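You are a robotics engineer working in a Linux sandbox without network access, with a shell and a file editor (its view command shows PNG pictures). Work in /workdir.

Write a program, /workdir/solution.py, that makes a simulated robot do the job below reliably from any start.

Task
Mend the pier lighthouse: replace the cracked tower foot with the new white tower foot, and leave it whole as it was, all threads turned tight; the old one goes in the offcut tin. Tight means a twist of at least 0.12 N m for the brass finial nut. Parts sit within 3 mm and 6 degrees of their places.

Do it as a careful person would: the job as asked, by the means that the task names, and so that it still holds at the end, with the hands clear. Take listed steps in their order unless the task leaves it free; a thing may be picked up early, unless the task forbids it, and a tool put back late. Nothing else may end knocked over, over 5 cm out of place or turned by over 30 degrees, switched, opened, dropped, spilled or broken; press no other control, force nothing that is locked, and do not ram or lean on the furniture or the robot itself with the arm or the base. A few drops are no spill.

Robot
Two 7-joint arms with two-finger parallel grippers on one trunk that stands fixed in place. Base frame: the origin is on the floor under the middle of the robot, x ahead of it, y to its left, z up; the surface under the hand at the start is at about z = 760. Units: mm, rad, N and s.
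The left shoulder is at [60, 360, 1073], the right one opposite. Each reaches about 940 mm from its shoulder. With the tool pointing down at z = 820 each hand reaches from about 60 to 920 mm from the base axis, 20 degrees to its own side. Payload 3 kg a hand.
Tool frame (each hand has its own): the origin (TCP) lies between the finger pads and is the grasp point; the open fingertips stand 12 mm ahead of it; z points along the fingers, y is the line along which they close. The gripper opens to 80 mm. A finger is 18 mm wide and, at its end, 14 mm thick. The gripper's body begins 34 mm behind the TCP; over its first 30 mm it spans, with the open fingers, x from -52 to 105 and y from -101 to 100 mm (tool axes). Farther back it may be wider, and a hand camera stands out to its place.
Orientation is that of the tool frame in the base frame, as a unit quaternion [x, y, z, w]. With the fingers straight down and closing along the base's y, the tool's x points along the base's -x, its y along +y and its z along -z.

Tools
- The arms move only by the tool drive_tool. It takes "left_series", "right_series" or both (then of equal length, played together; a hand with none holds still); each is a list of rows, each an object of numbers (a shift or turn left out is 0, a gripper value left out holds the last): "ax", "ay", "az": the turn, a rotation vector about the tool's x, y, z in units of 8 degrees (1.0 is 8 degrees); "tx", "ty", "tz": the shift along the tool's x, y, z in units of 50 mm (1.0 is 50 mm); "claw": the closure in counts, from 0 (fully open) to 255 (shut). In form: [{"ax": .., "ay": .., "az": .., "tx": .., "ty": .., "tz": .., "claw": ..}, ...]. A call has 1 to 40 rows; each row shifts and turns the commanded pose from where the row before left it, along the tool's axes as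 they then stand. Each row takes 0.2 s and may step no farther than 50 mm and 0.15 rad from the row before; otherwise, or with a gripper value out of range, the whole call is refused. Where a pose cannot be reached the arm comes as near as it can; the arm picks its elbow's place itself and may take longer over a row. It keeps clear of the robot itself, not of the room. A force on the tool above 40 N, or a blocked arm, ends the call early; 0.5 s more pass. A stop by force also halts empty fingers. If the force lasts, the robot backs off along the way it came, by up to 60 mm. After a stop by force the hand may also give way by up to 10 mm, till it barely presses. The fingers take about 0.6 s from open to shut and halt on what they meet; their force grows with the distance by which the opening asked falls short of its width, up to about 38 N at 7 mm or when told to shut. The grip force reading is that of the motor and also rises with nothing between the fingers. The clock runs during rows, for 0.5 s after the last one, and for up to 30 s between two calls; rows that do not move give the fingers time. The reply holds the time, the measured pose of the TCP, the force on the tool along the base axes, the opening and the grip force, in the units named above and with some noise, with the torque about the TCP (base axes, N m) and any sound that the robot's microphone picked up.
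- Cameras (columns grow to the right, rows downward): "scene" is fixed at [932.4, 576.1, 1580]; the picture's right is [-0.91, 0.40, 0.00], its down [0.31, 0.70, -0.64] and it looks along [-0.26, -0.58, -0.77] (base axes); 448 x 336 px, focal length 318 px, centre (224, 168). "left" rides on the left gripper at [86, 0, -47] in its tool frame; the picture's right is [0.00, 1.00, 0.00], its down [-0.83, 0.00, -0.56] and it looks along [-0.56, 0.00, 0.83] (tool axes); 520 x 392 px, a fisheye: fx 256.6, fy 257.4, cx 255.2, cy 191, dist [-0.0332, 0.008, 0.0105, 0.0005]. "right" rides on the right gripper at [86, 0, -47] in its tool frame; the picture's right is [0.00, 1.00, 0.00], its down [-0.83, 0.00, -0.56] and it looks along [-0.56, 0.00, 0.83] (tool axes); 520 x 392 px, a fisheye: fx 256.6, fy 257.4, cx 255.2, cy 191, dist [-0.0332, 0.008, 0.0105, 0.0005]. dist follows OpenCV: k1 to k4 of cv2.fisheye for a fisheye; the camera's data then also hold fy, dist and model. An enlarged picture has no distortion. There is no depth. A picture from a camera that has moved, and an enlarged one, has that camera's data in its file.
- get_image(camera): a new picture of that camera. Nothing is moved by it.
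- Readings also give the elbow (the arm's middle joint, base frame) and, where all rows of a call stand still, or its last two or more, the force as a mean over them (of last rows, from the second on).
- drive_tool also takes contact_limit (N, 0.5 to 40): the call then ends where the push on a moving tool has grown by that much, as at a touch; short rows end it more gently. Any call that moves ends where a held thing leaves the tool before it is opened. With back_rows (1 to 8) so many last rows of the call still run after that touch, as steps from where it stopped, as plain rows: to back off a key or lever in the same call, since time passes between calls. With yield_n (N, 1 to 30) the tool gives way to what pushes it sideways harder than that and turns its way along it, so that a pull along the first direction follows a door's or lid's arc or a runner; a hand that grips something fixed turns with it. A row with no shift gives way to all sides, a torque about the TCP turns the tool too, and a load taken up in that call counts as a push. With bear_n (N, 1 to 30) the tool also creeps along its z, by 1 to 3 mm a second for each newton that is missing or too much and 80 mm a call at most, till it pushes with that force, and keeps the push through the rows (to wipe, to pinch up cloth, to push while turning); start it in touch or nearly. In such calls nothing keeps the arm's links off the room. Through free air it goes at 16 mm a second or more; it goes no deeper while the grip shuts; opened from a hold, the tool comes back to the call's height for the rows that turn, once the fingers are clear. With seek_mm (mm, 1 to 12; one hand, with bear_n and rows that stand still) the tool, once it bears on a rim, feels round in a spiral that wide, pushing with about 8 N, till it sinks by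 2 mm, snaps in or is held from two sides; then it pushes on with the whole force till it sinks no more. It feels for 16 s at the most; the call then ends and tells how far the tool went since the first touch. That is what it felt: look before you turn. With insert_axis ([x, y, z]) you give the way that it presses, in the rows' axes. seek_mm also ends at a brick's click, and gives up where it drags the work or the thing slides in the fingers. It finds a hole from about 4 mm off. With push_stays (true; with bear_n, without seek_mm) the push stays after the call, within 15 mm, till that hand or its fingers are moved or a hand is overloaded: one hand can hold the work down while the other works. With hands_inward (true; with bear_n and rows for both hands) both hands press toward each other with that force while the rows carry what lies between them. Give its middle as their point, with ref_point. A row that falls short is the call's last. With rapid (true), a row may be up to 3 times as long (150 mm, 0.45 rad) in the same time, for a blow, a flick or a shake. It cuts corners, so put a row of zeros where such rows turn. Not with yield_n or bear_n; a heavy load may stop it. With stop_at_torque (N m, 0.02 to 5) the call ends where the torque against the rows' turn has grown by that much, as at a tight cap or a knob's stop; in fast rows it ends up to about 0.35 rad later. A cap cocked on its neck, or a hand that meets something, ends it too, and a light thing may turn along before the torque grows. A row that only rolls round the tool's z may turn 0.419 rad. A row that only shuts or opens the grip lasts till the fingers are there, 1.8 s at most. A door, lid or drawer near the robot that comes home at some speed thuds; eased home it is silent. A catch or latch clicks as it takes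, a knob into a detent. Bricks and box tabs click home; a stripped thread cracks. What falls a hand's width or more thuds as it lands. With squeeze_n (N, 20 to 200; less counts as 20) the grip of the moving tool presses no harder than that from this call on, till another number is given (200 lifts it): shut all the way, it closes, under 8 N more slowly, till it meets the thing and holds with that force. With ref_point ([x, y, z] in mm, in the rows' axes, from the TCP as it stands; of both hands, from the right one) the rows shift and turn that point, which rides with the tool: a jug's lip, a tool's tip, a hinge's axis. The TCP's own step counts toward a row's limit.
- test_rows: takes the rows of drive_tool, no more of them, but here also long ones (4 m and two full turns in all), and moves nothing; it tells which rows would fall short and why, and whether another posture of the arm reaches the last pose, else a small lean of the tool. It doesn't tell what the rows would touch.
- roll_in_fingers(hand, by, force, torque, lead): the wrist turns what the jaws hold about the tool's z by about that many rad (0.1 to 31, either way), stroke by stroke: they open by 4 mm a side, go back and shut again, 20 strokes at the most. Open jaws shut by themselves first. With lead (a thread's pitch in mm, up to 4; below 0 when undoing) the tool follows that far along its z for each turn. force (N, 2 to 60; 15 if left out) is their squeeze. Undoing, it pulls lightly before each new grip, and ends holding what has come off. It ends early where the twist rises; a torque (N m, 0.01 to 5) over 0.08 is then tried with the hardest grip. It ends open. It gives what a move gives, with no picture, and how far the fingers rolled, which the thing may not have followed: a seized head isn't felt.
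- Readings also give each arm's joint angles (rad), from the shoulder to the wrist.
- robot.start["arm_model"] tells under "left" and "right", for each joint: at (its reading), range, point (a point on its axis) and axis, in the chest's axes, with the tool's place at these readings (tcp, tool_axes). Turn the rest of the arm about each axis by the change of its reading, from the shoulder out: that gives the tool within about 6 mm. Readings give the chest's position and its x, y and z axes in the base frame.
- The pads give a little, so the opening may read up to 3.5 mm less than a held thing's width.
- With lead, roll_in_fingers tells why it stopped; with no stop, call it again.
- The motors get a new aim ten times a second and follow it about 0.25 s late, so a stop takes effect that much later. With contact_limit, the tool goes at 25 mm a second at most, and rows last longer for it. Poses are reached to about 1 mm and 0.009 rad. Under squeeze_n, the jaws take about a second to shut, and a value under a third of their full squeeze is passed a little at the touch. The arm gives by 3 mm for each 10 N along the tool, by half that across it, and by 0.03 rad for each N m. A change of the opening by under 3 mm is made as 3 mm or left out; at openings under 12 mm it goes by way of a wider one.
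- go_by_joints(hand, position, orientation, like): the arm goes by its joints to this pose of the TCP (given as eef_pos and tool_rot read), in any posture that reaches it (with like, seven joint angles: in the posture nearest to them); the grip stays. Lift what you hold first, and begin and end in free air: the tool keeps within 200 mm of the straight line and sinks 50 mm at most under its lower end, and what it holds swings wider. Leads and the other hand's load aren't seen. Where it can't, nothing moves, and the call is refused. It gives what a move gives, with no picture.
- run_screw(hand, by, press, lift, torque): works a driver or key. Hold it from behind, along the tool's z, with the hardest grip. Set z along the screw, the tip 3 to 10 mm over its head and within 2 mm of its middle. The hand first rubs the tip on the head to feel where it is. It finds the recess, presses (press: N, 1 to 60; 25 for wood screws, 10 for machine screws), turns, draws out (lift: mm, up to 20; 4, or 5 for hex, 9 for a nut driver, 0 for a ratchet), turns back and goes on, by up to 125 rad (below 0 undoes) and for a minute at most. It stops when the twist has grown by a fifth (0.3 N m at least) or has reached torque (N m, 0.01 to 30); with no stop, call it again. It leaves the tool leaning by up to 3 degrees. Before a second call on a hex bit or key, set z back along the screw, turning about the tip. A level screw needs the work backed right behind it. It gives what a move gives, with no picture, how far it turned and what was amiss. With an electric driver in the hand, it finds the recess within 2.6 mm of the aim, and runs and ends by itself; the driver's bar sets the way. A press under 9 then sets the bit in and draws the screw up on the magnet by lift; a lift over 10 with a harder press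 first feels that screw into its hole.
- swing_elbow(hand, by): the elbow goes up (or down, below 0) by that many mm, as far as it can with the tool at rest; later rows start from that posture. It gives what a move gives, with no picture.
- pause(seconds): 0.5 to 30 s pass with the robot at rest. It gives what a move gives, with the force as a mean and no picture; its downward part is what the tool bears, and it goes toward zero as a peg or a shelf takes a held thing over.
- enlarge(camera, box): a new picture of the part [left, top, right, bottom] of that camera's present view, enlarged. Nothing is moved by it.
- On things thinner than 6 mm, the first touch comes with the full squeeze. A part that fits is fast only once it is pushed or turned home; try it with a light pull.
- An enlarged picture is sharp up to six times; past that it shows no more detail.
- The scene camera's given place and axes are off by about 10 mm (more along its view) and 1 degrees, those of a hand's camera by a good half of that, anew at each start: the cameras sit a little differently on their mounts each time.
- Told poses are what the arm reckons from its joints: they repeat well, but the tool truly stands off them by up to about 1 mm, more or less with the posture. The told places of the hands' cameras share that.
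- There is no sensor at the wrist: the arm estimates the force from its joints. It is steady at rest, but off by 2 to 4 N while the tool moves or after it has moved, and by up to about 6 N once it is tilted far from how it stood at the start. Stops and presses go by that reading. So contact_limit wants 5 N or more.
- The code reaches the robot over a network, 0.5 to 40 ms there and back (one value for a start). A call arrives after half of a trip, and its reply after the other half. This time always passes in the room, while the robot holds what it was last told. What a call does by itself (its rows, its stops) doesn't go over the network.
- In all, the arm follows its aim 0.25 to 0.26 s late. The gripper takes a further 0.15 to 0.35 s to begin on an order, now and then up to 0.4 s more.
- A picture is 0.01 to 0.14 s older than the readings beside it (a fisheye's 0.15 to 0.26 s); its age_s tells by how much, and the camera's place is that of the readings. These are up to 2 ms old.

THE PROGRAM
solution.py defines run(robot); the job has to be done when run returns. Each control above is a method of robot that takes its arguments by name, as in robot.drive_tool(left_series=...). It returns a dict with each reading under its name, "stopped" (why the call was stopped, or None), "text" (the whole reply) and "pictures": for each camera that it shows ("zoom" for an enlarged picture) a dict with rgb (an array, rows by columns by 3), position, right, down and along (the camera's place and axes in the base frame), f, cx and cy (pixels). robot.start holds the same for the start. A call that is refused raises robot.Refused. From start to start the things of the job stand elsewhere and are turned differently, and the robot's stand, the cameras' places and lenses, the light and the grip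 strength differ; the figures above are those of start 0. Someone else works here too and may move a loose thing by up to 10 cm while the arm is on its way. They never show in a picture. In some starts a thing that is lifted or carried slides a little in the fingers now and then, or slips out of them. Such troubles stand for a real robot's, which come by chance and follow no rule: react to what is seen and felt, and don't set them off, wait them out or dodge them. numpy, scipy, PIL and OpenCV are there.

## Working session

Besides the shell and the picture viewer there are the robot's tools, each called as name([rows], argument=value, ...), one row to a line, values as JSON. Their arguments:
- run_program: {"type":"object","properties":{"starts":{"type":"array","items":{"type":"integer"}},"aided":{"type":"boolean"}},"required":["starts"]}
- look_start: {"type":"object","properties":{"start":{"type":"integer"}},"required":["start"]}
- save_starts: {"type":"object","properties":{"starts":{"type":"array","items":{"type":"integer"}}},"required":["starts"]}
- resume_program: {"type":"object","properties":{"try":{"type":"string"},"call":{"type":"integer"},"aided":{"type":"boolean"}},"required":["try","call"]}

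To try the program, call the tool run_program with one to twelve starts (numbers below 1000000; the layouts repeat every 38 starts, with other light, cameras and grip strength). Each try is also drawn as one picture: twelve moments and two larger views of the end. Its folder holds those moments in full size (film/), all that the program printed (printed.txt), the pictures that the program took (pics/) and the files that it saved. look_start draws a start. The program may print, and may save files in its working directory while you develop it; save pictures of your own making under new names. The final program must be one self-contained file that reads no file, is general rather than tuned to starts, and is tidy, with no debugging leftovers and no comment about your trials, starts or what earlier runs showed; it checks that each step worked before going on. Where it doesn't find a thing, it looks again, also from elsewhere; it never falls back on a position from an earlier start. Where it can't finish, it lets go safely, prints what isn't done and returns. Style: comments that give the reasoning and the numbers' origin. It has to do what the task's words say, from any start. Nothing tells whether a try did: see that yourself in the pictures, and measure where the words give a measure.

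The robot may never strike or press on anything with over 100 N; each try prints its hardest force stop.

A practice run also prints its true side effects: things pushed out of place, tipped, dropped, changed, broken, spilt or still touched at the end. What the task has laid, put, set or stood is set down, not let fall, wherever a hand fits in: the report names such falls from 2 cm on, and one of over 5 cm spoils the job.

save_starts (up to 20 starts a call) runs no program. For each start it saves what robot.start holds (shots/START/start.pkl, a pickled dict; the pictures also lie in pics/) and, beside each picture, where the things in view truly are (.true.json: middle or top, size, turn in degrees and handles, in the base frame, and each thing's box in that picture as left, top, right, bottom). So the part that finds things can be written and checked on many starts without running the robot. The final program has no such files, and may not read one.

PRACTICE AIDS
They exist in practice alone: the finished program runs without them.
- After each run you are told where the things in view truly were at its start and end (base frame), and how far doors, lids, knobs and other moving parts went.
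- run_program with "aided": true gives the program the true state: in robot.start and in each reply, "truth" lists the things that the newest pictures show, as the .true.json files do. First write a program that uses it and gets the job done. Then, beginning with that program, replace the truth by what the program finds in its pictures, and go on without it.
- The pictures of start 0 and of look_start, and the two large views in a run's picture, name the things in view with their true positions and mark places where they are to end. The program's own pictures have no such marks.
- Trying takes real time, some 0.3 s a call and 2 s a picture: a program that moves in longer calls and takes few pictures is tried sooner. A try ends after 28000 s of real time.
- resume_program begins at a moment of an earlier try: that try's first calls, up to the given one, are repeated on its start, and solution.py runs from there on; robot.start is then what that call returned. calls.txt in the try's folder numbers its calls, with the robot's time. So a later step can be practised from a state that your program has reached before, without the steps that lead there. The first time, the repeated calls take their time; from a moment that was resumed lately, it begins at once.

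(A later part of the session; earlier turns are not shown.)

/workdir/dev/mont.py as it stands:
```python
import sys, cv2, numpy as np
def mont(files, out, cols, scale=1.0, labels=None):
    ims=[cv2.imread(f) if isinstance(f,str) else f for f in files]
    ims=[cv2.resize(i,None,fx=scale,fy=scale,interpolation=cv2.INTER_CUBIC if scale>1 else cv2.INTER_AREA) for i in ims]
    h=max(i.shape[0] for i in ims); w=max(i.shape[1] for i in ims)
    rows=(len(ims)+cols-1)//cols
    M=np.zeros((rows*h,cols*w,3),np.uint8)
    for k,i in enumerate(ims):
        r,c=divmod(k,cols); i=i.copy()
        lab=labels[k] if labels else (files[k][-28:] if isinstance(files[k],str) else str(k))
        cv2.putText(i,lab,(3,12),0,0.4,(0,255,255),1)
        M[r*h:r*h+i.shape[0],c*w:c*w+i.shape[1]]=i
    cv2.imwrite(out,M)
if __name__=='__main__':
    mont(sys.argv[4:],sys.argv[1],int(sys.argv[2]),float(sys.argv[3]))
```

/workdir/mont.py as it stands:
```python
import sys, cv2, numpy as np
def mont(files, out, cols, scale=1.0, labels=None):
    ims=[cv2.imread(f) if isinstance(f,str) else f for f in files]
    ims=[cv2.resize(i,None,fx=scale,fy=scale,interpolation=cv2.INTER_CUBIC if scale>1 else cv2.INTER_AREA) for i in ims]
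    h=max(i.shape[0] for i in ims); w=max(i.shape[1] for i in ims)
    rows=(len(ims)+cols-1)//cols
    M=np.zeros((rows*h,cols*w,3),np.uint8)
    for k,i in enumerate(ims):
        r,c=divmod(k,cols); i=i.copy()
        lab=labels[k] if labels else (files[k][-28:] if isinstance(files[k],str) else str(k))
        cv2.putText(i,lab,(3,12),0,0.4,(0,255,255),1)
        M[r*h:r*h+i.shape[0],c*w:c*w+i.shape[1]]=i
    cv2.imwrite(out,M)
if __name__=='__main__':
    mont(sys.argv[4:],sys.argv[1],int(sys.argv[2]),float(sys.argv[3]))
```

View /workdir/v/b.png

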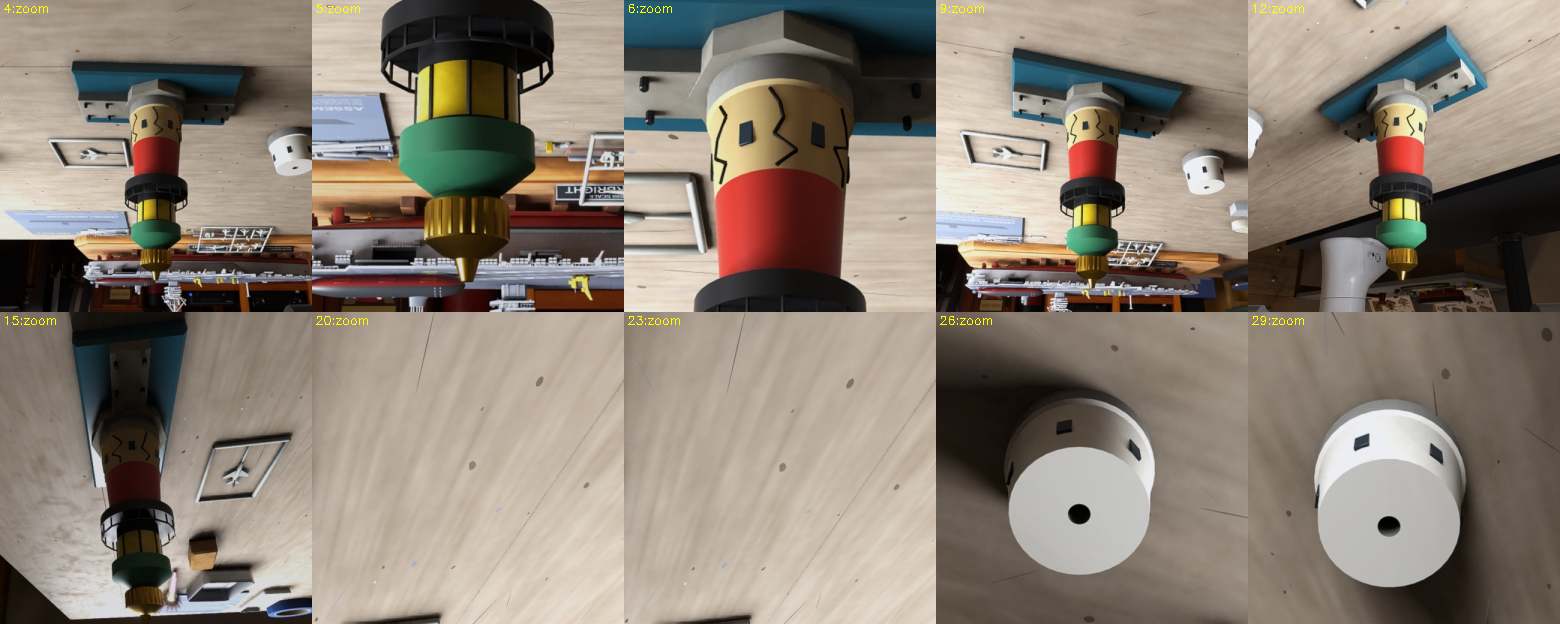

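View /workdir/v/a.png

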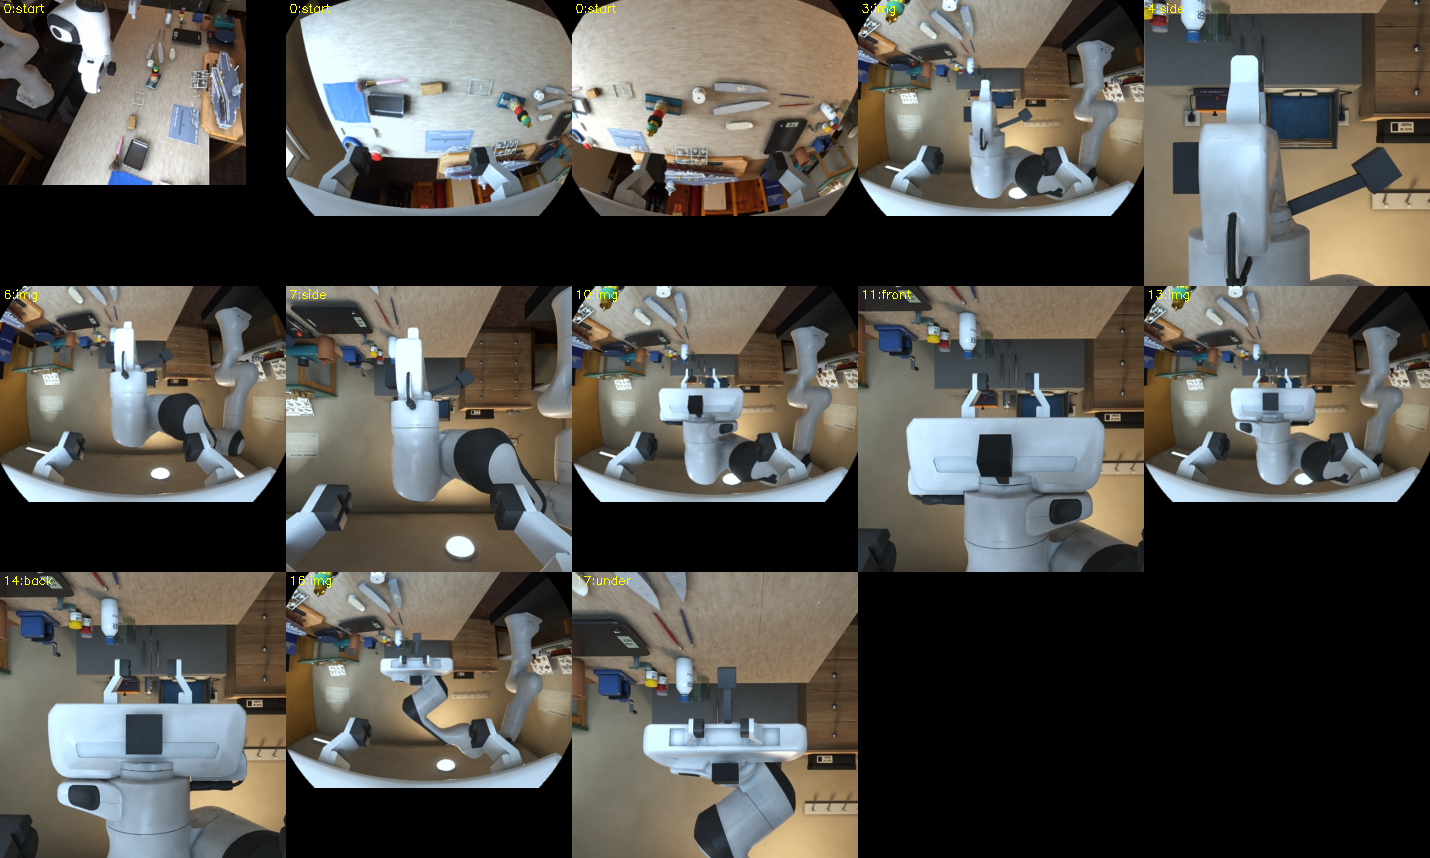

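```bash
cd /workdir && cat > dev/vis0.py <<'E'
import pickle, numpy as np, cv2
from scipy.spatial.transform import Rotation as Rot
from scipy.optimize import least_squares
np.set_printoptions(precision=3, suppress=True, linewidth=200)
def rotvec(v): return cv2.Rodrigues(np.asarray(v,float))[0]
class View:
    def __init__(s,pic,read=None,hand='right',mount=None):
        s.pic=pic; s.rgb=pic['rgb'].astype(np.float32); s.soft=cv2.GaussianBlur(s.rgb,(0,0),0.8)
        A=np.array([pic['right'],pic['down'],pic['along']]).T
        u,_,vt=np.linalg.svd(A); s.A=u@vt; s.p=np.array(pic['position'],float)
        s.tcp=np.array(read[hand+'_eef_pos']); s.R=Rot.from_quat(read[hand+'_tool_rot']).as_matrix(); s.gap=read[hand+'_finger_gap']
        s.mount=np.zeros(6) if mount is None else mount
    def cam(s,m=None):
        m=s.mount if m is None else m
        return s.p+s.R@m[:3], s.R@rotvec(m[3:6]/100)@s.R.T@s.A
    def project(s,P,m=None):
        c,A=s.cam(m); d=(P-c)@A; x,y,z=d[...,0],d[...,1],d[...,2]; pic=s.pic
        if pic.get('model')=='fisheye':
            r=np.hypot(x,y)+1e-9; th=np.arctan2(r,z); k=pic['dist']
            w=th*(1+k[0]*th**2+k[1]*th**4+k[2]*th**6+k[3]*th**8)/r
        else: w=1/np.maximum(z,1e-3)
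        return np.stack([pic['cx']+pic['f']*x*w,pic['cy']+pic.get('fy',pic['f'])*y*w],-1)
def views(run,hand='right'):
    L=pickle.load(open(f'runs/{run}/log.pkl','rb')); V={}
    for i,e in enumerate(L):
        for k,p in e[1].get('pictures',{}).items():
            if k in('zoom',hand): V[i]=View(p,e[2],hand); V[i].tag=e[0]; V[i].truth=e[1].get('truth')
    return V
E
cat > dev/g1.py <<'E'
import sys; sys.path.insert(0,'dev')
from vis0 import *
from mont import mont
V=views('004_start2'); W=views('008_start2')
ims=[V[5].pic['rgb'],V[6].pic['rgb'],W[42].pic['rgb'],W[78].pic['rgb'],W[96].pic['rgb'],W[125].pic['rgb']]
mont([(255*(i[...,::-1]/255.)**0.65).astype(np.uint8) for i in ims],'v/a.png',3,1.1)
for k in (4,5,9,12,15,26,29):
    v=V[k]; print(k,v.tcp,v.R.T@(v.p-v.tcp),v.pic['f'],v.pic['cx'],v.pic['cy'],v.pic.get('age_s'))
for k,v in W.items():
    if v.pic.get('model'): print(k,v.tcp,v.R.T@(v.p-v.tcp),Rot.from_matrix(v.R.T@v.A).as_rotvec(degrees=True))
E
python3 dev/g1.py
```

```text
4 [ 326.6 -153.6  950.2] [ 85.542   0.51  -47.447] 511.8 263.1 297.6 0.246
5 [ 326.6 -153.6  950.2] [ 85.543   0.71  -47.447] 1401.0 267.1 5.9 0.233
9 [ 340.3 -171.5  950.3] [ 84.926   0.321 -47.049] 505.1 274.2 316.1 0.233
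12 [ 519.9 -224.9  950.3] [ 85.987  -0.946 -47.228] 512.6 260.3 294.7 0.228
15 [414.4 -98.  951. ] [ 86.26    0.438 -47.378] 460.0 159.1 393.1 0.239
26 [509.7 -11.3 931. ] [ 86.417  -0.182 -47.551] 1242.2 250.2 508.9 0.229
29 [509.  -11.8 929.1] [ 85.183  -0.322 -47.259] 1239.2 255.3 524.3 0.223
0 [ 384.6 -393.7 1132.3] [ 85.1   0.5 -47. ] [-26.948 -26.737  87.119]
34 [ 436.2 -153.8  931.9] [ 85.426   0.904 -47.409] [-26.953 -26.738  87.139]
41 [ 379.5 -300.2  830. ] [ 85.214   0.653 -47.34 ] [-26.909 -26.69   87.046]
48 [ 435.9 -153.4  896. ] [ 85.185   0.6   -47.887] [-26.913 -26.757  86.966]
52 [ 469.5 -152.9  931.6] [ 85.258   0.9   -47.819] [-26.895 -26.763  86.961]
59 [ 380.  -360.3  815.4] [ 85.492   0.419 -47.542] [-26.975 -26.809  86.941]
66 [ 436.2 -153.2  880.1] [ 85.274   0.7   -47.728] [-26.916 -26.66   86.995]
70 [ 469.6 -152.5  939.5] [ 85.306   0.723 -47.677] [-27.019 -26.771  87.   ]
77 [ 380.1 -419.7  822.4] [ 85.116   0.623 -47.814] [-26.876 -26.682  86.951]
84 [ 435.6 -153.2  863.4] [ 85.285   0.494 -47.767] [-26.961 -26.76   86.989]
88 [ 469.4 -152.8  932.1] [ 85.4     0.579 -47.822] [-26.909 -26.776  86.956]
95 [ 380.2 -489.6  815.5] [ 85.291   0.276 -47.638] [-26.929 -26.652  86.954]
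102 [ 436.4 -153.1  842.4] [ 85.405   0.33  -47.682] [-26.913 -26.785  86.909]
106 [ 469.3 -152.5  941.8] [ 85.071   0.542 -47.832] [-26.937 -26.762  87.069]
113 [ 379.5 -570.3  823.6] [ 85.145   0.497 -47.777] [-26.896 -26.659  87.023]
120 [ 435.7 -153.3  812.2] [ 85.263   0.683 -48.009] [-26.909 -26.747  86.989]
124 [ 469.4 -153.5  947. ] [ 85.068   0.502 -47.651] [-27.058 -26.771  86.911]
131 [ 400.3 -648.8  829.9] [ 85.5     0.183 -47.714] [-26.923 -26.65   86.939]
135 [ 435.6 -185.9  933.8] [ 85.28   -0.608 -46.965] [-26.861 -26.99   86.999]
```

View /workdir/v/a.png

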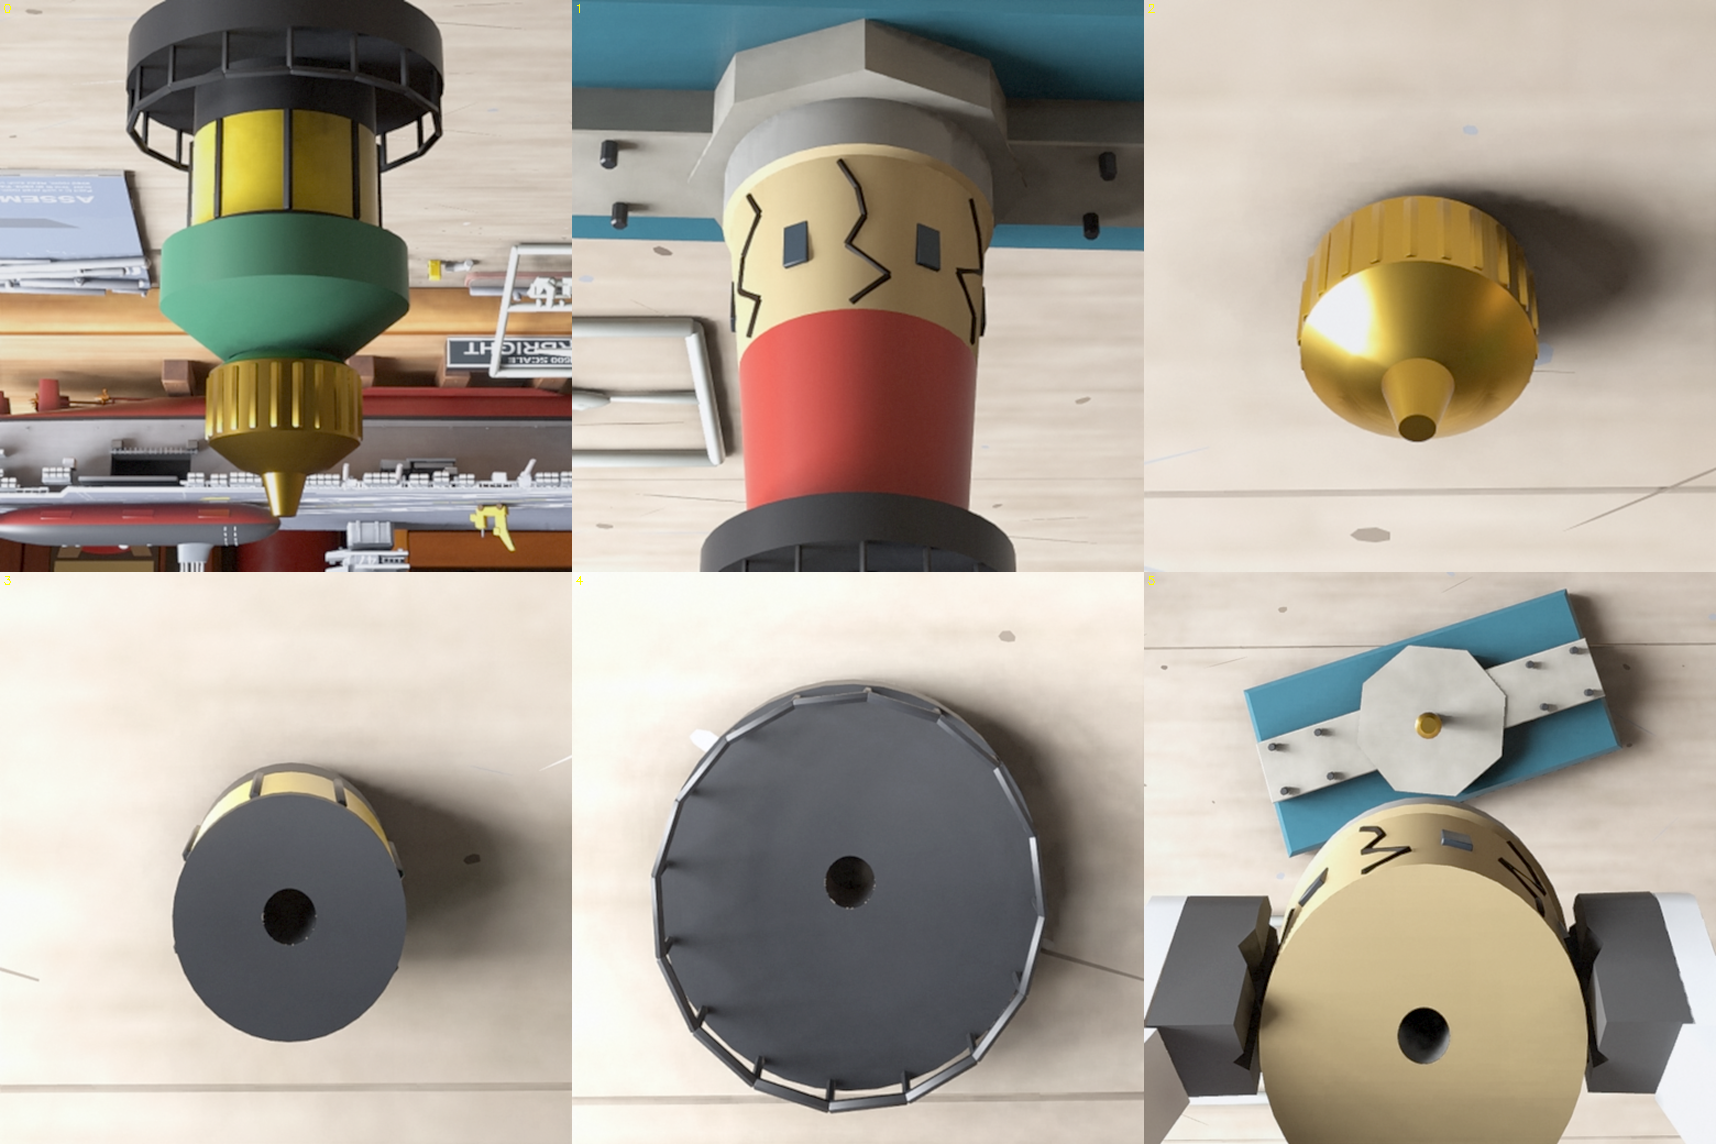

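```bash
cd /workdir && cat > dev/vis1.py <<'E'
from vis0 import *
MARCH=np.cumsum(np.linspace(0.6,4,70))
def turned(profile,eye,rings=(),step=2.0):
    """edge samples (point,tangent) of a solid of revolution; returns index form so that they can be re-evaluated"""
    out=[]; D=np.hypot(eye[0],eye[1])+1e-6; a0=np.arctan2(eye[1],eye[0])
    pr=list(profile)+list(rings)
    for i,(r,z) in enumerate(pr):
        n=max(20,int(2*np.pi*r/step))
        out+=[(i,i,0,a) for a in np.arange(n)*2*np.pi/n]
    for i in range(len(profile)-1):
        (r0,z0),(r1,z1)=profile[i:i+2]
        if z1-z0<0.5: continue
        c=(r0+(r1-r0)/(z1-z0)*(eye[2]-z0))/D
        if abs(c)<0.98:
            n=int((z1-z0)/step)+1
            out+=[(i,i+1,t,a0+s*np.arccos(c)) for t in (np.arange(n)+0.5)/n for s in(-1,1)]
    return np.array(out)
def evalt(profile,rings,idx):
    pr=np.array(list(profile)+list(rings)); i,j=idx[:,0].astype(int),idx[:,1].astype(int); t,a=idx[:,2:3],idx[:,3]
    r,z=(pr[i]*(1-t)+pr[j]*t).T; dr,dz=(pr[j]-pr[i]).T; c,s=np.cos(a),np.sin(a)
    P=np.c_[r*c,r*s,z]; T=np.where((i==j)[:,None],np.c_[-s,c,0*a],np.c_[dr*c,dr*s,dz])
    return P,T/np.linalg.norm(T,axis=1)[:,None]
def inside(profile,Q):
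    r,z=np.array(profile).T
    return (np.hypot(Q[...,0],Q[...,1])<np.interp(Q[...,2],z+np.arange(len(z))*1e-6,r,0,0)-0.05)
def rays(P,eye):
    d=eye-P; L=np.linalg.norm(d,axis=1)[:,None]
    return P[:,None]+(d/L)[:,None]*np.minimum(MARCH,L)[...,None]
def behind_hand(v,P):
    c,_=v.cam(); d=P-c; L=np.linalg.norm(d,axis=1)[:,None]
    Q=(c+(d/L)[:,None]*np.minimum(np.arange(50,160,2.),L)[...,None]-v.tcp)@v.R
    x,y,z=np.abs(Q[...,0]),np.abs(Q[...,1])-v.gap/2,Q[...,2]
    return (((x<12)&(y>-2)&(y<30)&(z<14))|((x<26)&(z<-31))).any(1)
def search(v,uv,n,w):
    k=np.linspace(-1,1,41); st=max(w/20,0.5); o=k*20*st
    img=v.soft if st<1.2 else cv2.GaussianBlur(v.rgb,(0,0),st*0.7)
    q=(uv[:,None]+n[:,None]*o[None,:,None]).astype(np.float32)
    s=cv2.remap(img,q[...,0],q[...,1],cv2.INTER_LINEAR,borderMode=cv2.BORDER_REPLICATE)
    g=np.linalg.norm(s[:,2:]-s[:,:-2],axis=2)/min(2*st,2); o=o[1:-1]
    rel=g/np.sqrt(s[:,1:-1].mean(2)+20)
    peak=(g[:,1:-1]>=g[:,2:])&(g[:,1:-1]>g[:,:-2])
    sc=np.where(peak,np.sqrt(rel[:,1:-1])*np.exp(-(o[1:-1]/w)**2),0)*(np.abs(o[1:-1])<=w)
    b=sc.argmax(1)+1; I=np.arange(len(b))
    a0,a1,a2=g[I,b-1],g[I,b],g[I,b+1]
    d=o[b]+st*np.clip(0.5*(a0-a2)/np.minimum(a0-2*a1+a2,-1e-6),-1,1)
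    return d,np.clip((rel[I,b]-0.25)/0.75,0,1)*(sc.max(1)>0)
def draw(v,uv,d=None,wt=None,sc=2):
    im=cv2.resize((255*(v.rgb[...,::-1]/255)**0.7).astype(np.uint8),None,fx=sc,fy=sc,interpolation=cv2.INTER_CUBIC)
    for k,p in enumerate(uv):
        col=(0,255,0) if d is None or (abs(d[k])<1.5 and wt[k]>0.3) else ((0,0,255) if wt[k]>0.3 else (255,0,255))
        cv2.circle(im,tuple(int(x) for x in np.round(((p+0.5)*sc-0.5)*16)),20,col,-1,cv2.LINE_AA,4)
    return im
E
cat > dev/g2.py <<'E'
import sys; sys.path.insert(0,'dev')
from vis1 import *
from mont import mont
V=views('004_start2')
G0=dict(f0=22,fz=8,fz2=9,f1=20.7,f2=18.5,r1=16.5,gz=9,g0=23,l0=13,lz=8,ro=17,roz=8,ro1=8,n0=9.7,nz=9,n1=2.6,nz1=14.5,n2=1.2)
names=list(G0)
def prof(g):
    g=dict(zip(names,g))
    p=[(g['f0'],22),(g['f0'],22+g['fz']),(g['f1'],22+g['fz2']),(g['f2'],58),(g['r1'],88),(g['g0'],88),(g['g0'],88+g['gz']),(g['l0'],88+g['gz']),(g['l0'],97+g['lz']),(g['l0'],121),(g['ro'],121),(g['ro'],121+g['roz']),(g['ro1'],136),(g['n0'],136),(g['n0'],136+g['nz']),(g['n1'],136+g['nz1']),(g['n2'],156)]
    return p,[]
def fprof(g):
    p,_=prof(g); return [(r,z-22) for r,z in p[:4]],[(3,36)]
x=np.r_[np.zeros(6),436,-154,509,-12,list(G0.values())]; x0=x.copy()
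items=[(4,0),(5,0),(6,0),(9,0),(12,0),(15,0),(26,1),(29,1),(9,1)]
if sys.argv[1]=='tcp':
    for v in V.values(): v.p=v.tcp+v.R@[86,0,-47.]
def pts(x,kind,idx):
    p,r=(prof,fprof)[kind](x[10:]); P,T=evalt(p,r,idx); return P+[*x[6+2*kind:8+2*kind],760],T
for it,wmm in enumerate([8,8,6,4,3,2,1.5,1.5,1,1,0.7,0.7]):
    M=[]
    for k,kind in items:
        v=V[k]; v.mount=x[:6]; c,_=v.cam(); o=np.array([*x[6+2*kind:8+2*kind],760]); p,r=(prof,fprof)[kind](x[10:])
        idx=turned(p,c-o,r); P,T=pts(x,kind,idx); uv=v.project(P)
        ok=~inside(p,rays(P-o,c-o)).any(1)&(uv>5).all(1)&(uv<515).all(1)&~behind_hand(v,P)
        idx,P,T,uv=idx[ok],P[ok],T[ok],uv[ok]
        t=v.project(P+0.1*T)-uv; n=t[:,::-1]*[1,-1]/np.linalg.norm(t,axis=1)[:,None]
        ppm=v.pic['f']/np.linalg.norm(P-c,axis=1).mean()
        d,wt=search(v,uv,n,max(wmm*ppm,2.5)); M.append((v,kind,idx,uv,n,d,wt,ppm))
    def res(y):
        R=[((v.project(pts(y,kind,idx)[0],y[:6])-uv)*n).sum(1)-d for v,kind,idx,uv,n,d,wt,ppm in M]
        R=np.concatenate([r*m[6]/m[7] for r,m in zip(R,M)])/(wmm/4)
        return np.r_[np.sign(R)*np.sqrt(np.log1p(R*R)),(y-x0)[:6]/5,(y-x0)[10:]/(0.01 if it<4 else 2)]
    x=least_squares(res,x,max_nfev=8).x
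print(x[:10]); print({k:round(v,2) for k,v in zip(names,x[10:].tolist())})
for v,kind,idx,uv,n,d,wt,ppm in M: print(len(d),ppm,np.median(np.abs(d[wt>0.5]))/ppm)
mont([draw(m[0],m[3],m[5],m[6],1) for m in M],'v/a.png',3,1)
E
python3 dev/g2.py tcp; python3 dev/g2.py cam
```

```text
[   4.162    0.204    3.883   -0.983   -0.371   -0.018  435.745 -153.671  510.997   -9.418]
{'f0': 22.21, 'fz': 8.61, 'fz2': 7.69, 'f1': 21.36, 'f2': 18.69, 'r1': 15.93, 'gz': 8.79, 'g0': 23.21, 'l0': 13.21, 'lz': 7.79, 'ro': 17.33, 'roz': 8.03, 'ro1': 8.24, 'n0': 10.25, 'nz': 11.09, 'n1': 3.05, 'nz1': 15.27, 'n2': 1.32}
534 2.258713340802677 0.36927239611260043
308 6.528755243478386 0.21865009282517056
260 5.888216673858066 0.33780643629935336
535 2.3379617140608078 0.20613153744151272
535 2.2495552426374754 0.221310507830848
472 2.5702332864901627 0.1701278056766648
188 5.868629177298046 0.1198226081539676
190 5.851801105576658 0.2532310648183917
194 1.404197710777515 0.15587816344769495
[   2.547    3.405   -1.646    0.489    0.974    0.537  436.655 -152.666  511.782  -10.419]
{'f0': 22.62, 'fz': 8.84, 'fz2': 8.09, 'f1': 21.91, 'f2': 19.07, 'r1': 16.31, 'gz': 3.76, 'g0': 23.56, 'l0': 13.58, 'lz': 3.65, 'ro': 17.48, 'roz': 2.45, 'ro1': 6.85, 'n0': 10.68, 'nz': 5.04, 'n1': 2.68, 'nz1': 12.18, 'n2': 0.87}
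539 2.206944823088952 0.23371090864355323
284 6.371244044198537 0.18348538512300464
303 5.8128840856771395 0.3184337210773019
522 2.290314553126663 0.5179489573701072
539 2.208303824578108 0.2834727389236198
492 2.524390246663097 0.3497163366643137
192 5.724237989276503 0.2765674466543552
193 5.734425576142033 0.12903684890256326
196 1.3959099170209863 0.1852052690147253
```

View /workdir/v/a.png

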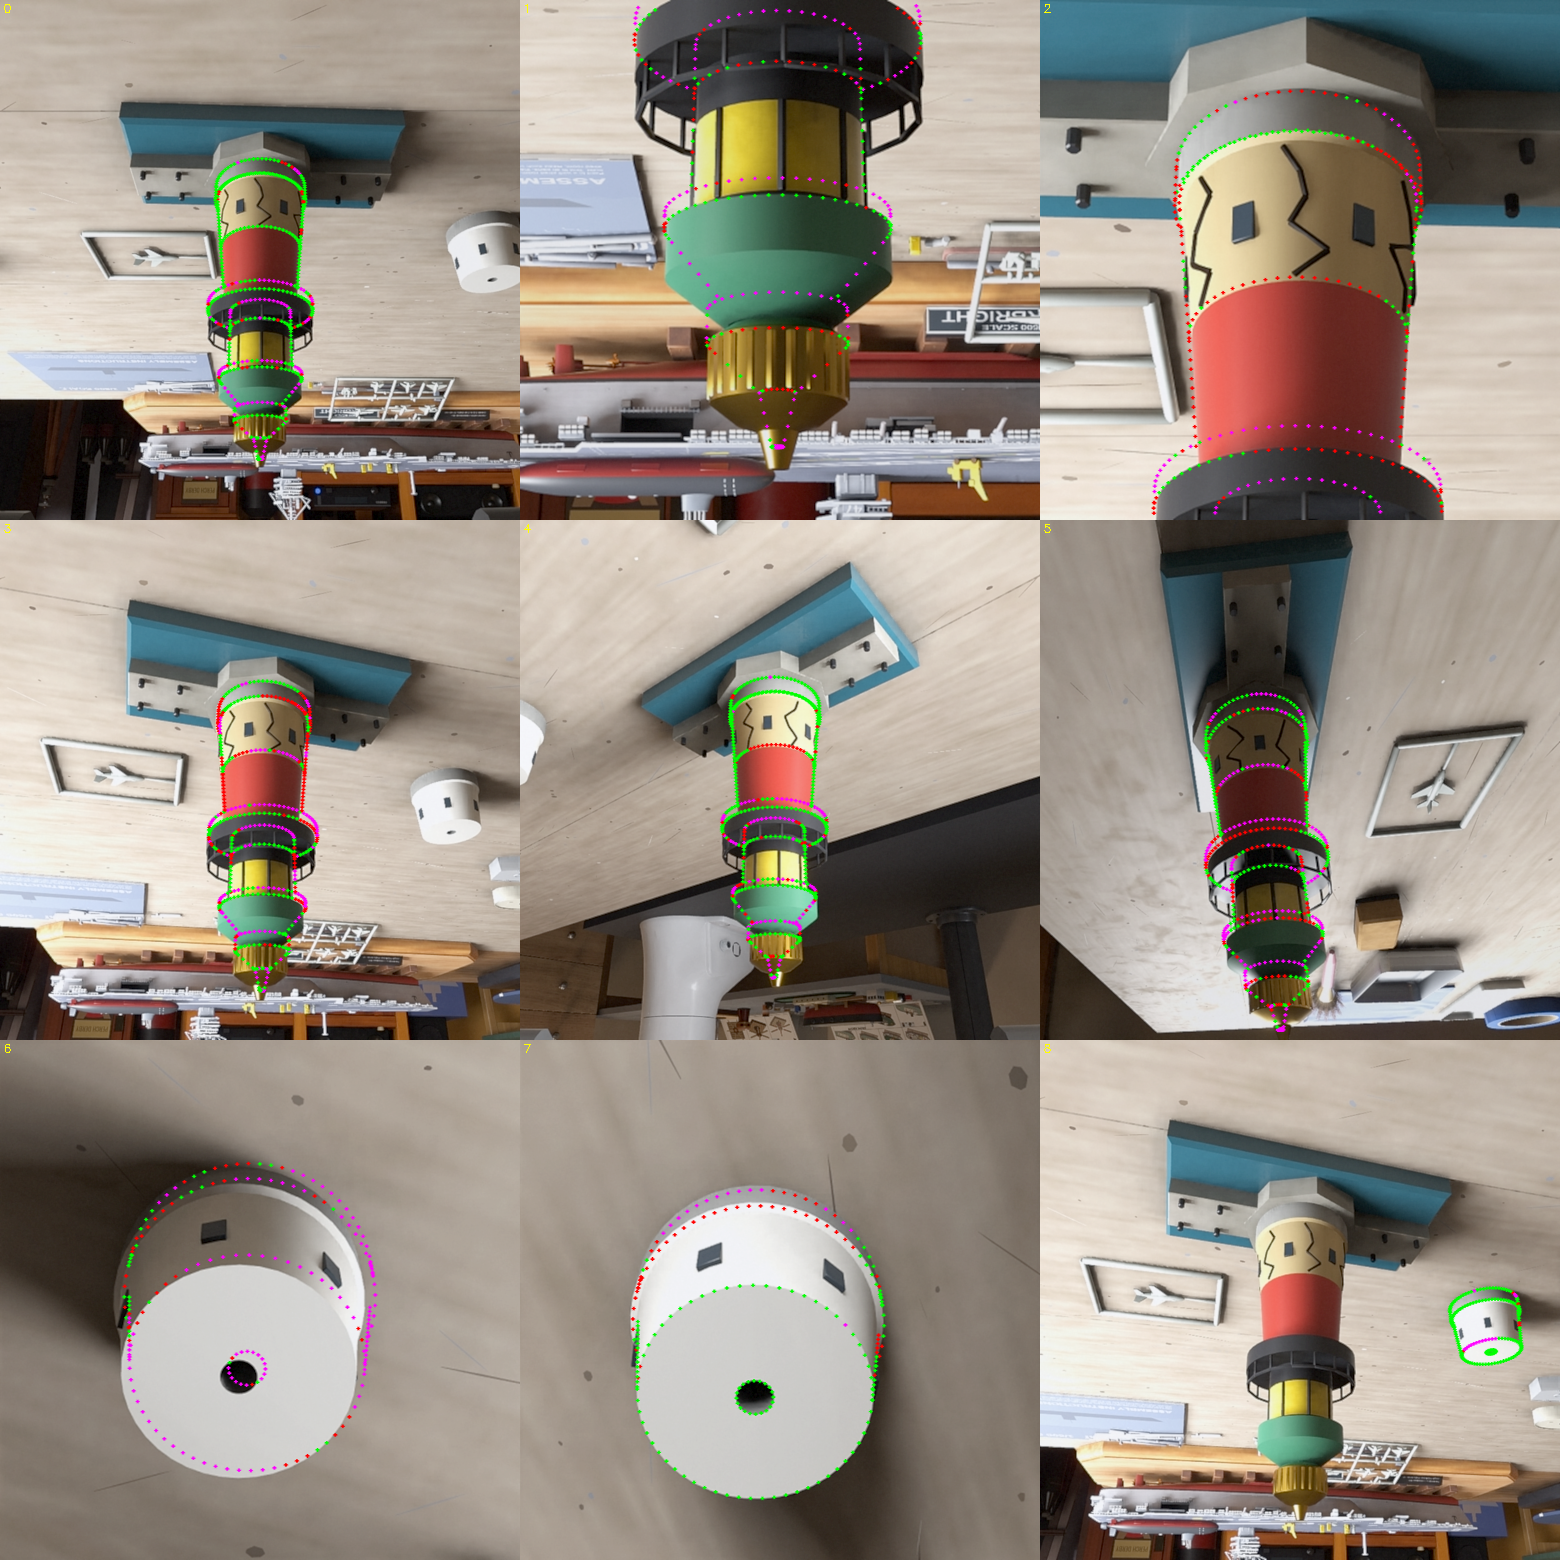

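```bash
cd /workdir && cat > dev/o1.py <<'E'
import sys,json; sys.path.insert(0,'dev')
from vis1 import *
from mont import mont
def load(n):
    st=pickle.load(open(f'shots/{n}/start.pkl','rb')); T={}
    for c in('scene','left','right'):
        j=json.load(open(f'shots/{n}/pics/000_{c}.true.json'))
        for t in (j if isinstance(j,list) else j['things']):
            T.setdefault(t['name']+('' if 'centre' in t else '_top'),t)
    return st,{c:View(st['pictures'][c],st,'left' if c=='left' else 'right') for c in('scene','left','right')},T
def plan(v,z,x0=200,x1=1100,y0=-850,y1=550,s=2.):
    X,Y=np.meshgrid(np.arange(x0,x1,s),np.arange(y0,y1,s),indexing='ij')
    uv=v.project(np.stack([X,Y,0*X+z],-1)).astype(np.float32)
    return cv2.remap(v.rgb,uv[...,0],uv[...,1],cv2.INTER_LINEAR)
if __name__=='__main__':
    ims=[];lab=[]
    for n in (0,37,3,8,16,22):
        st,V,T=load(n)
        for c in V: ims.append(plan(V[c],760)[...,::-1].astype(np.uint8)); lab.append(f'{n} {c}')
    print(T.keys()); print(T['offcut tin_top'] if 'offcut tin_top' in T else T['offcut tin'])
    mont(ims,'v/a.png',3,0.7,lab)
E
python3 dev/o1.py
```

```text
dict_keys(['model pier', 'white tower foot', 'red tower top', 'black gallery', 'yellow lantern', 'green roof', 'brass finial nut', 'cracked tower foot', 'offcut tin_top', 'cork sanding block', 'frigate hull', 'destroyer hull', 'tiny jet', 'spare runner', 'tug hull', 'dusting brush'])
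{'name': 'offcut tin', 'top': [650.0, -610.0, 761.0], 'size': [110.0, 72.0], 'yaw': -90.0}
```

View /workdir/v/a.png

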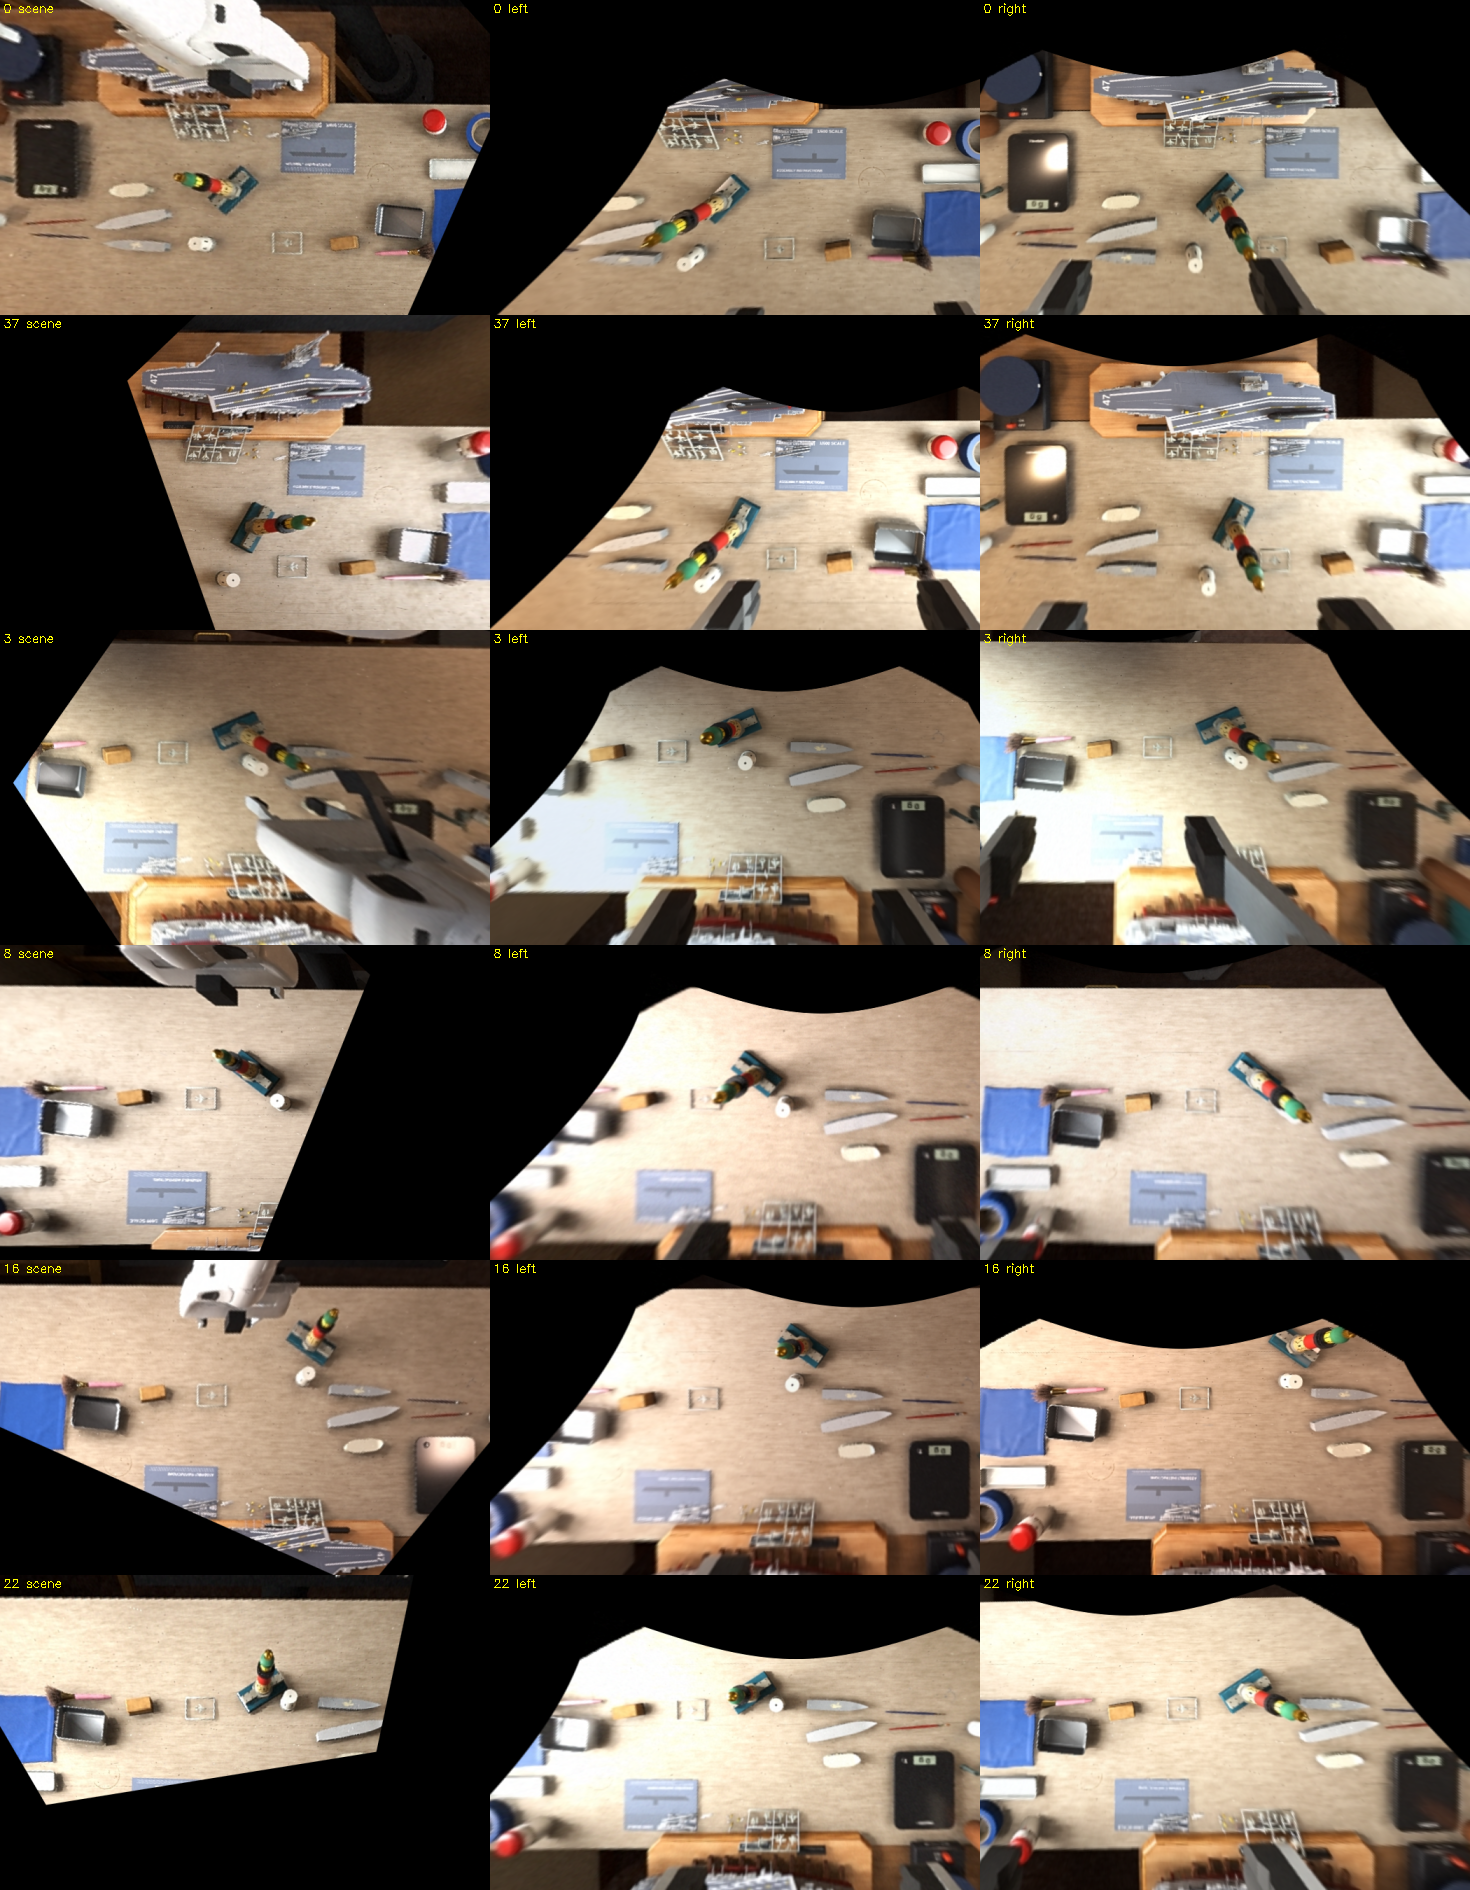

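```bash
cd /workdir && cat > dev/o2.py <<'E'
import sys; sys.path.insert(0,'dev')
from o1 import *
S=2.
GX,GY=np.meshgrid(np.arange(200,1100,S),np.arange(-850,850,S),indexing='ij')
def blur(a,s): return cv2.GaussianBlur(np.asarray(a,np.float32),(0,0),s)
def plan2(v,z):
    uv=v.project(np.stack([GX,GY,0*GX+z],-1)).astype(np.float32)
    h,w=v.rgb.shape[:2]; ok=(uv[...,0]>3)&(uv[...,0]<w-4)&(uv[...,1]>3)&(uv[...,1]<(255 if v.pic.get('model') else h-4))
    return cv2.remap(v.rgb,uv[...,0],uv[...,1],cv2.INTER_LINEAR,borderMode=cv2.BORDER_REPLICATE),ok
def ramp(x,a,b): return np.clip((x-a)/(b-a),0,1)
def colour(rgb,name):
    r,g,b=np.moveaxis(np.log(rgb+12),-1,0)
    if name=='green': return ramp(g-r,0.15,0.4)*ramp(g-b,0.0,0.15)
    if name=='teal': return ramp(g-r,0.15,0.4)*ramp(b-g,-0.12,0.0)*ramp(b-g,0.5,0.35)
    if name=='red': return ramp(r-g,0.55,0.9)*ramp(g-b,0.6,0.35)
def light(views):
    sc=0
    for v in views:
        def seen(name,z,s):
            im,ok=plan2(v,z); return blur(colour(im,name)*ok,s/S)
        g=seen('green',887,10); r=seen('red',828,14); t=seen('teal',768,35)
        sc=sc+np.sqrt(g*(t+0.5*r))
    i=np.unravel_index(sc.argmax(),sc.shape); best=sc[i]
    far=np.hypot(GX-GX[i],GY-GY[i])>60
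    return np.array([GX[i],GY[i]]),best,sc[far].max()
def bare(v):
    im,ok=plan2(v,760); L=np.log(im+15)
    rough=blur(np.abs(blur(L,1)-blur(L,4)).max(2),2)
    smooth=(rough<0.028)&ok
    smooth=cv2.morphologyEx(smooth.astype(np.uint8),cv2.MORPH_OPEN,np.ones((5,5)))
    n,lab,st,_=cv2.connectedComponentsWithStats(smooth,connectivity=4)
    bright=np.bincount(lab.ravel(),im.mean(2).ravel()); bright[0]=0
    wood=np.median(L[lab==bright.argmax()],axis=0); out=np.zeros(ok.shape,bool)
    for k in range(1,n):
        if st[k,4]>400:
            d=np.median(L[lab==k],axis=0)-wood
            if np.ptp(d)<0.22 and d.mean()>-0.7: out|=lab==k
    c,_=v.cam(); dist=np.sqrt((GX-c[0])**2+(GY-c[1])**2+(c[2]-760)**2)
    return out,ok*(v.pic['f']/dist)**2*((c[2]-760)/dist)**2,im
if __name__=='__main__':
    for n in range(40):
        st,V,T=load(n); p,b,b2=light(V.values()); print(n,p-T['model pier']['centre'][:2],'%.2f %.2f'%(b,b2),end=' | ')
    ims=[]
    for n in (0,37,3,8,16,22):
        st,V,T=load(n); B=[bare(v) for v in V.values()]
        for m,w,im in B[1:]:
            im=im.copy(); im[m]*=[0.5,1,0.5]; ims.append(im[...,::-1].astype(np.uint8))
        m=sum(m*w for m,w,_ in B)/(sum(w for m,w,_ in B)+0.005); ims.append(np.dstack([m*255]*3).astype(np.uint8))
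    mont(ims,'v/a.png',3,0.6)
E
python3 dev/o2.py
```

```text
0 [-9. -1.] 1.31 0.11 | 1 [ -9. -12.] 0.75 0.35 | 2 [-2. -2.] 1.08 0.01 | 3 [ -1. -35.] 0.84 0.18 | 4 [-5.  7.] 1.21 0.04 | 5 [ 4. 42.] 0.55 0.45 | 6 [-4. -9.] 1.28 0.02 | 7 [ 0. -5.] 1.11 0.04 | 8 [-5.  7.] 0.65 0.07 | 9 [ 1. -9.] 0.75 0.10 | 10 [ 5. -7.] 0.79 0.06 | 11 [15. 23.] 0.60 0.24 | 12 [-3.  2.] 0.64 0.13 | 13 [ 9. -4.] 0.93 0.07 | 14 [ -6. -10.] 0.71 0.09 | 15 [ -1. -14.] 0.92 0.03 | 16 [  4. -18.] 0.85 0.16 | 17 [-15.  -8.] 0.82 0.02 | 18 [-5. -3.] 1.38 0.03 | 19 [  1. -19.] 0.74 0.04 | 20 [-4. -9.] 1.18 0.02 | 21 [ -2. -15.] 0.92 0.01 | 22 [-7.  1.] 0.79 0.05 | 23 [ 6. -1.] 0.89 0.02 | 24 [-1.  3.] 0.63 0.01 | 25 [10. -1.] 0.97 0.17 | 26 [-13. -12.] 1.21 0.07 | 27 [-4. -4.] 0.63 0.04 | 28 [  9. -12.] 0.89 0.02 | 29 [ 7. -9.] 0.82 0.02 | 30 [1. 0.] 0.71 0.01 | 31 [-9.  0.] 0.74 0.05 | 32 [-13.  -3.] 1.11 0.01 | 33 [-3. -4.] 0.87 0.07 | 34 [  0. -10.] 0.92 0.09 | 35 [15.  4.] 0.78 0.02 | 36 [15. 37.] 0.55 0.43 | 37 [-15.  10.] 0.95 0.04 | 38 [ 5. -7.] 0.85 0.05 | 39 [5. 8.] 0.97 0.05 | 
```

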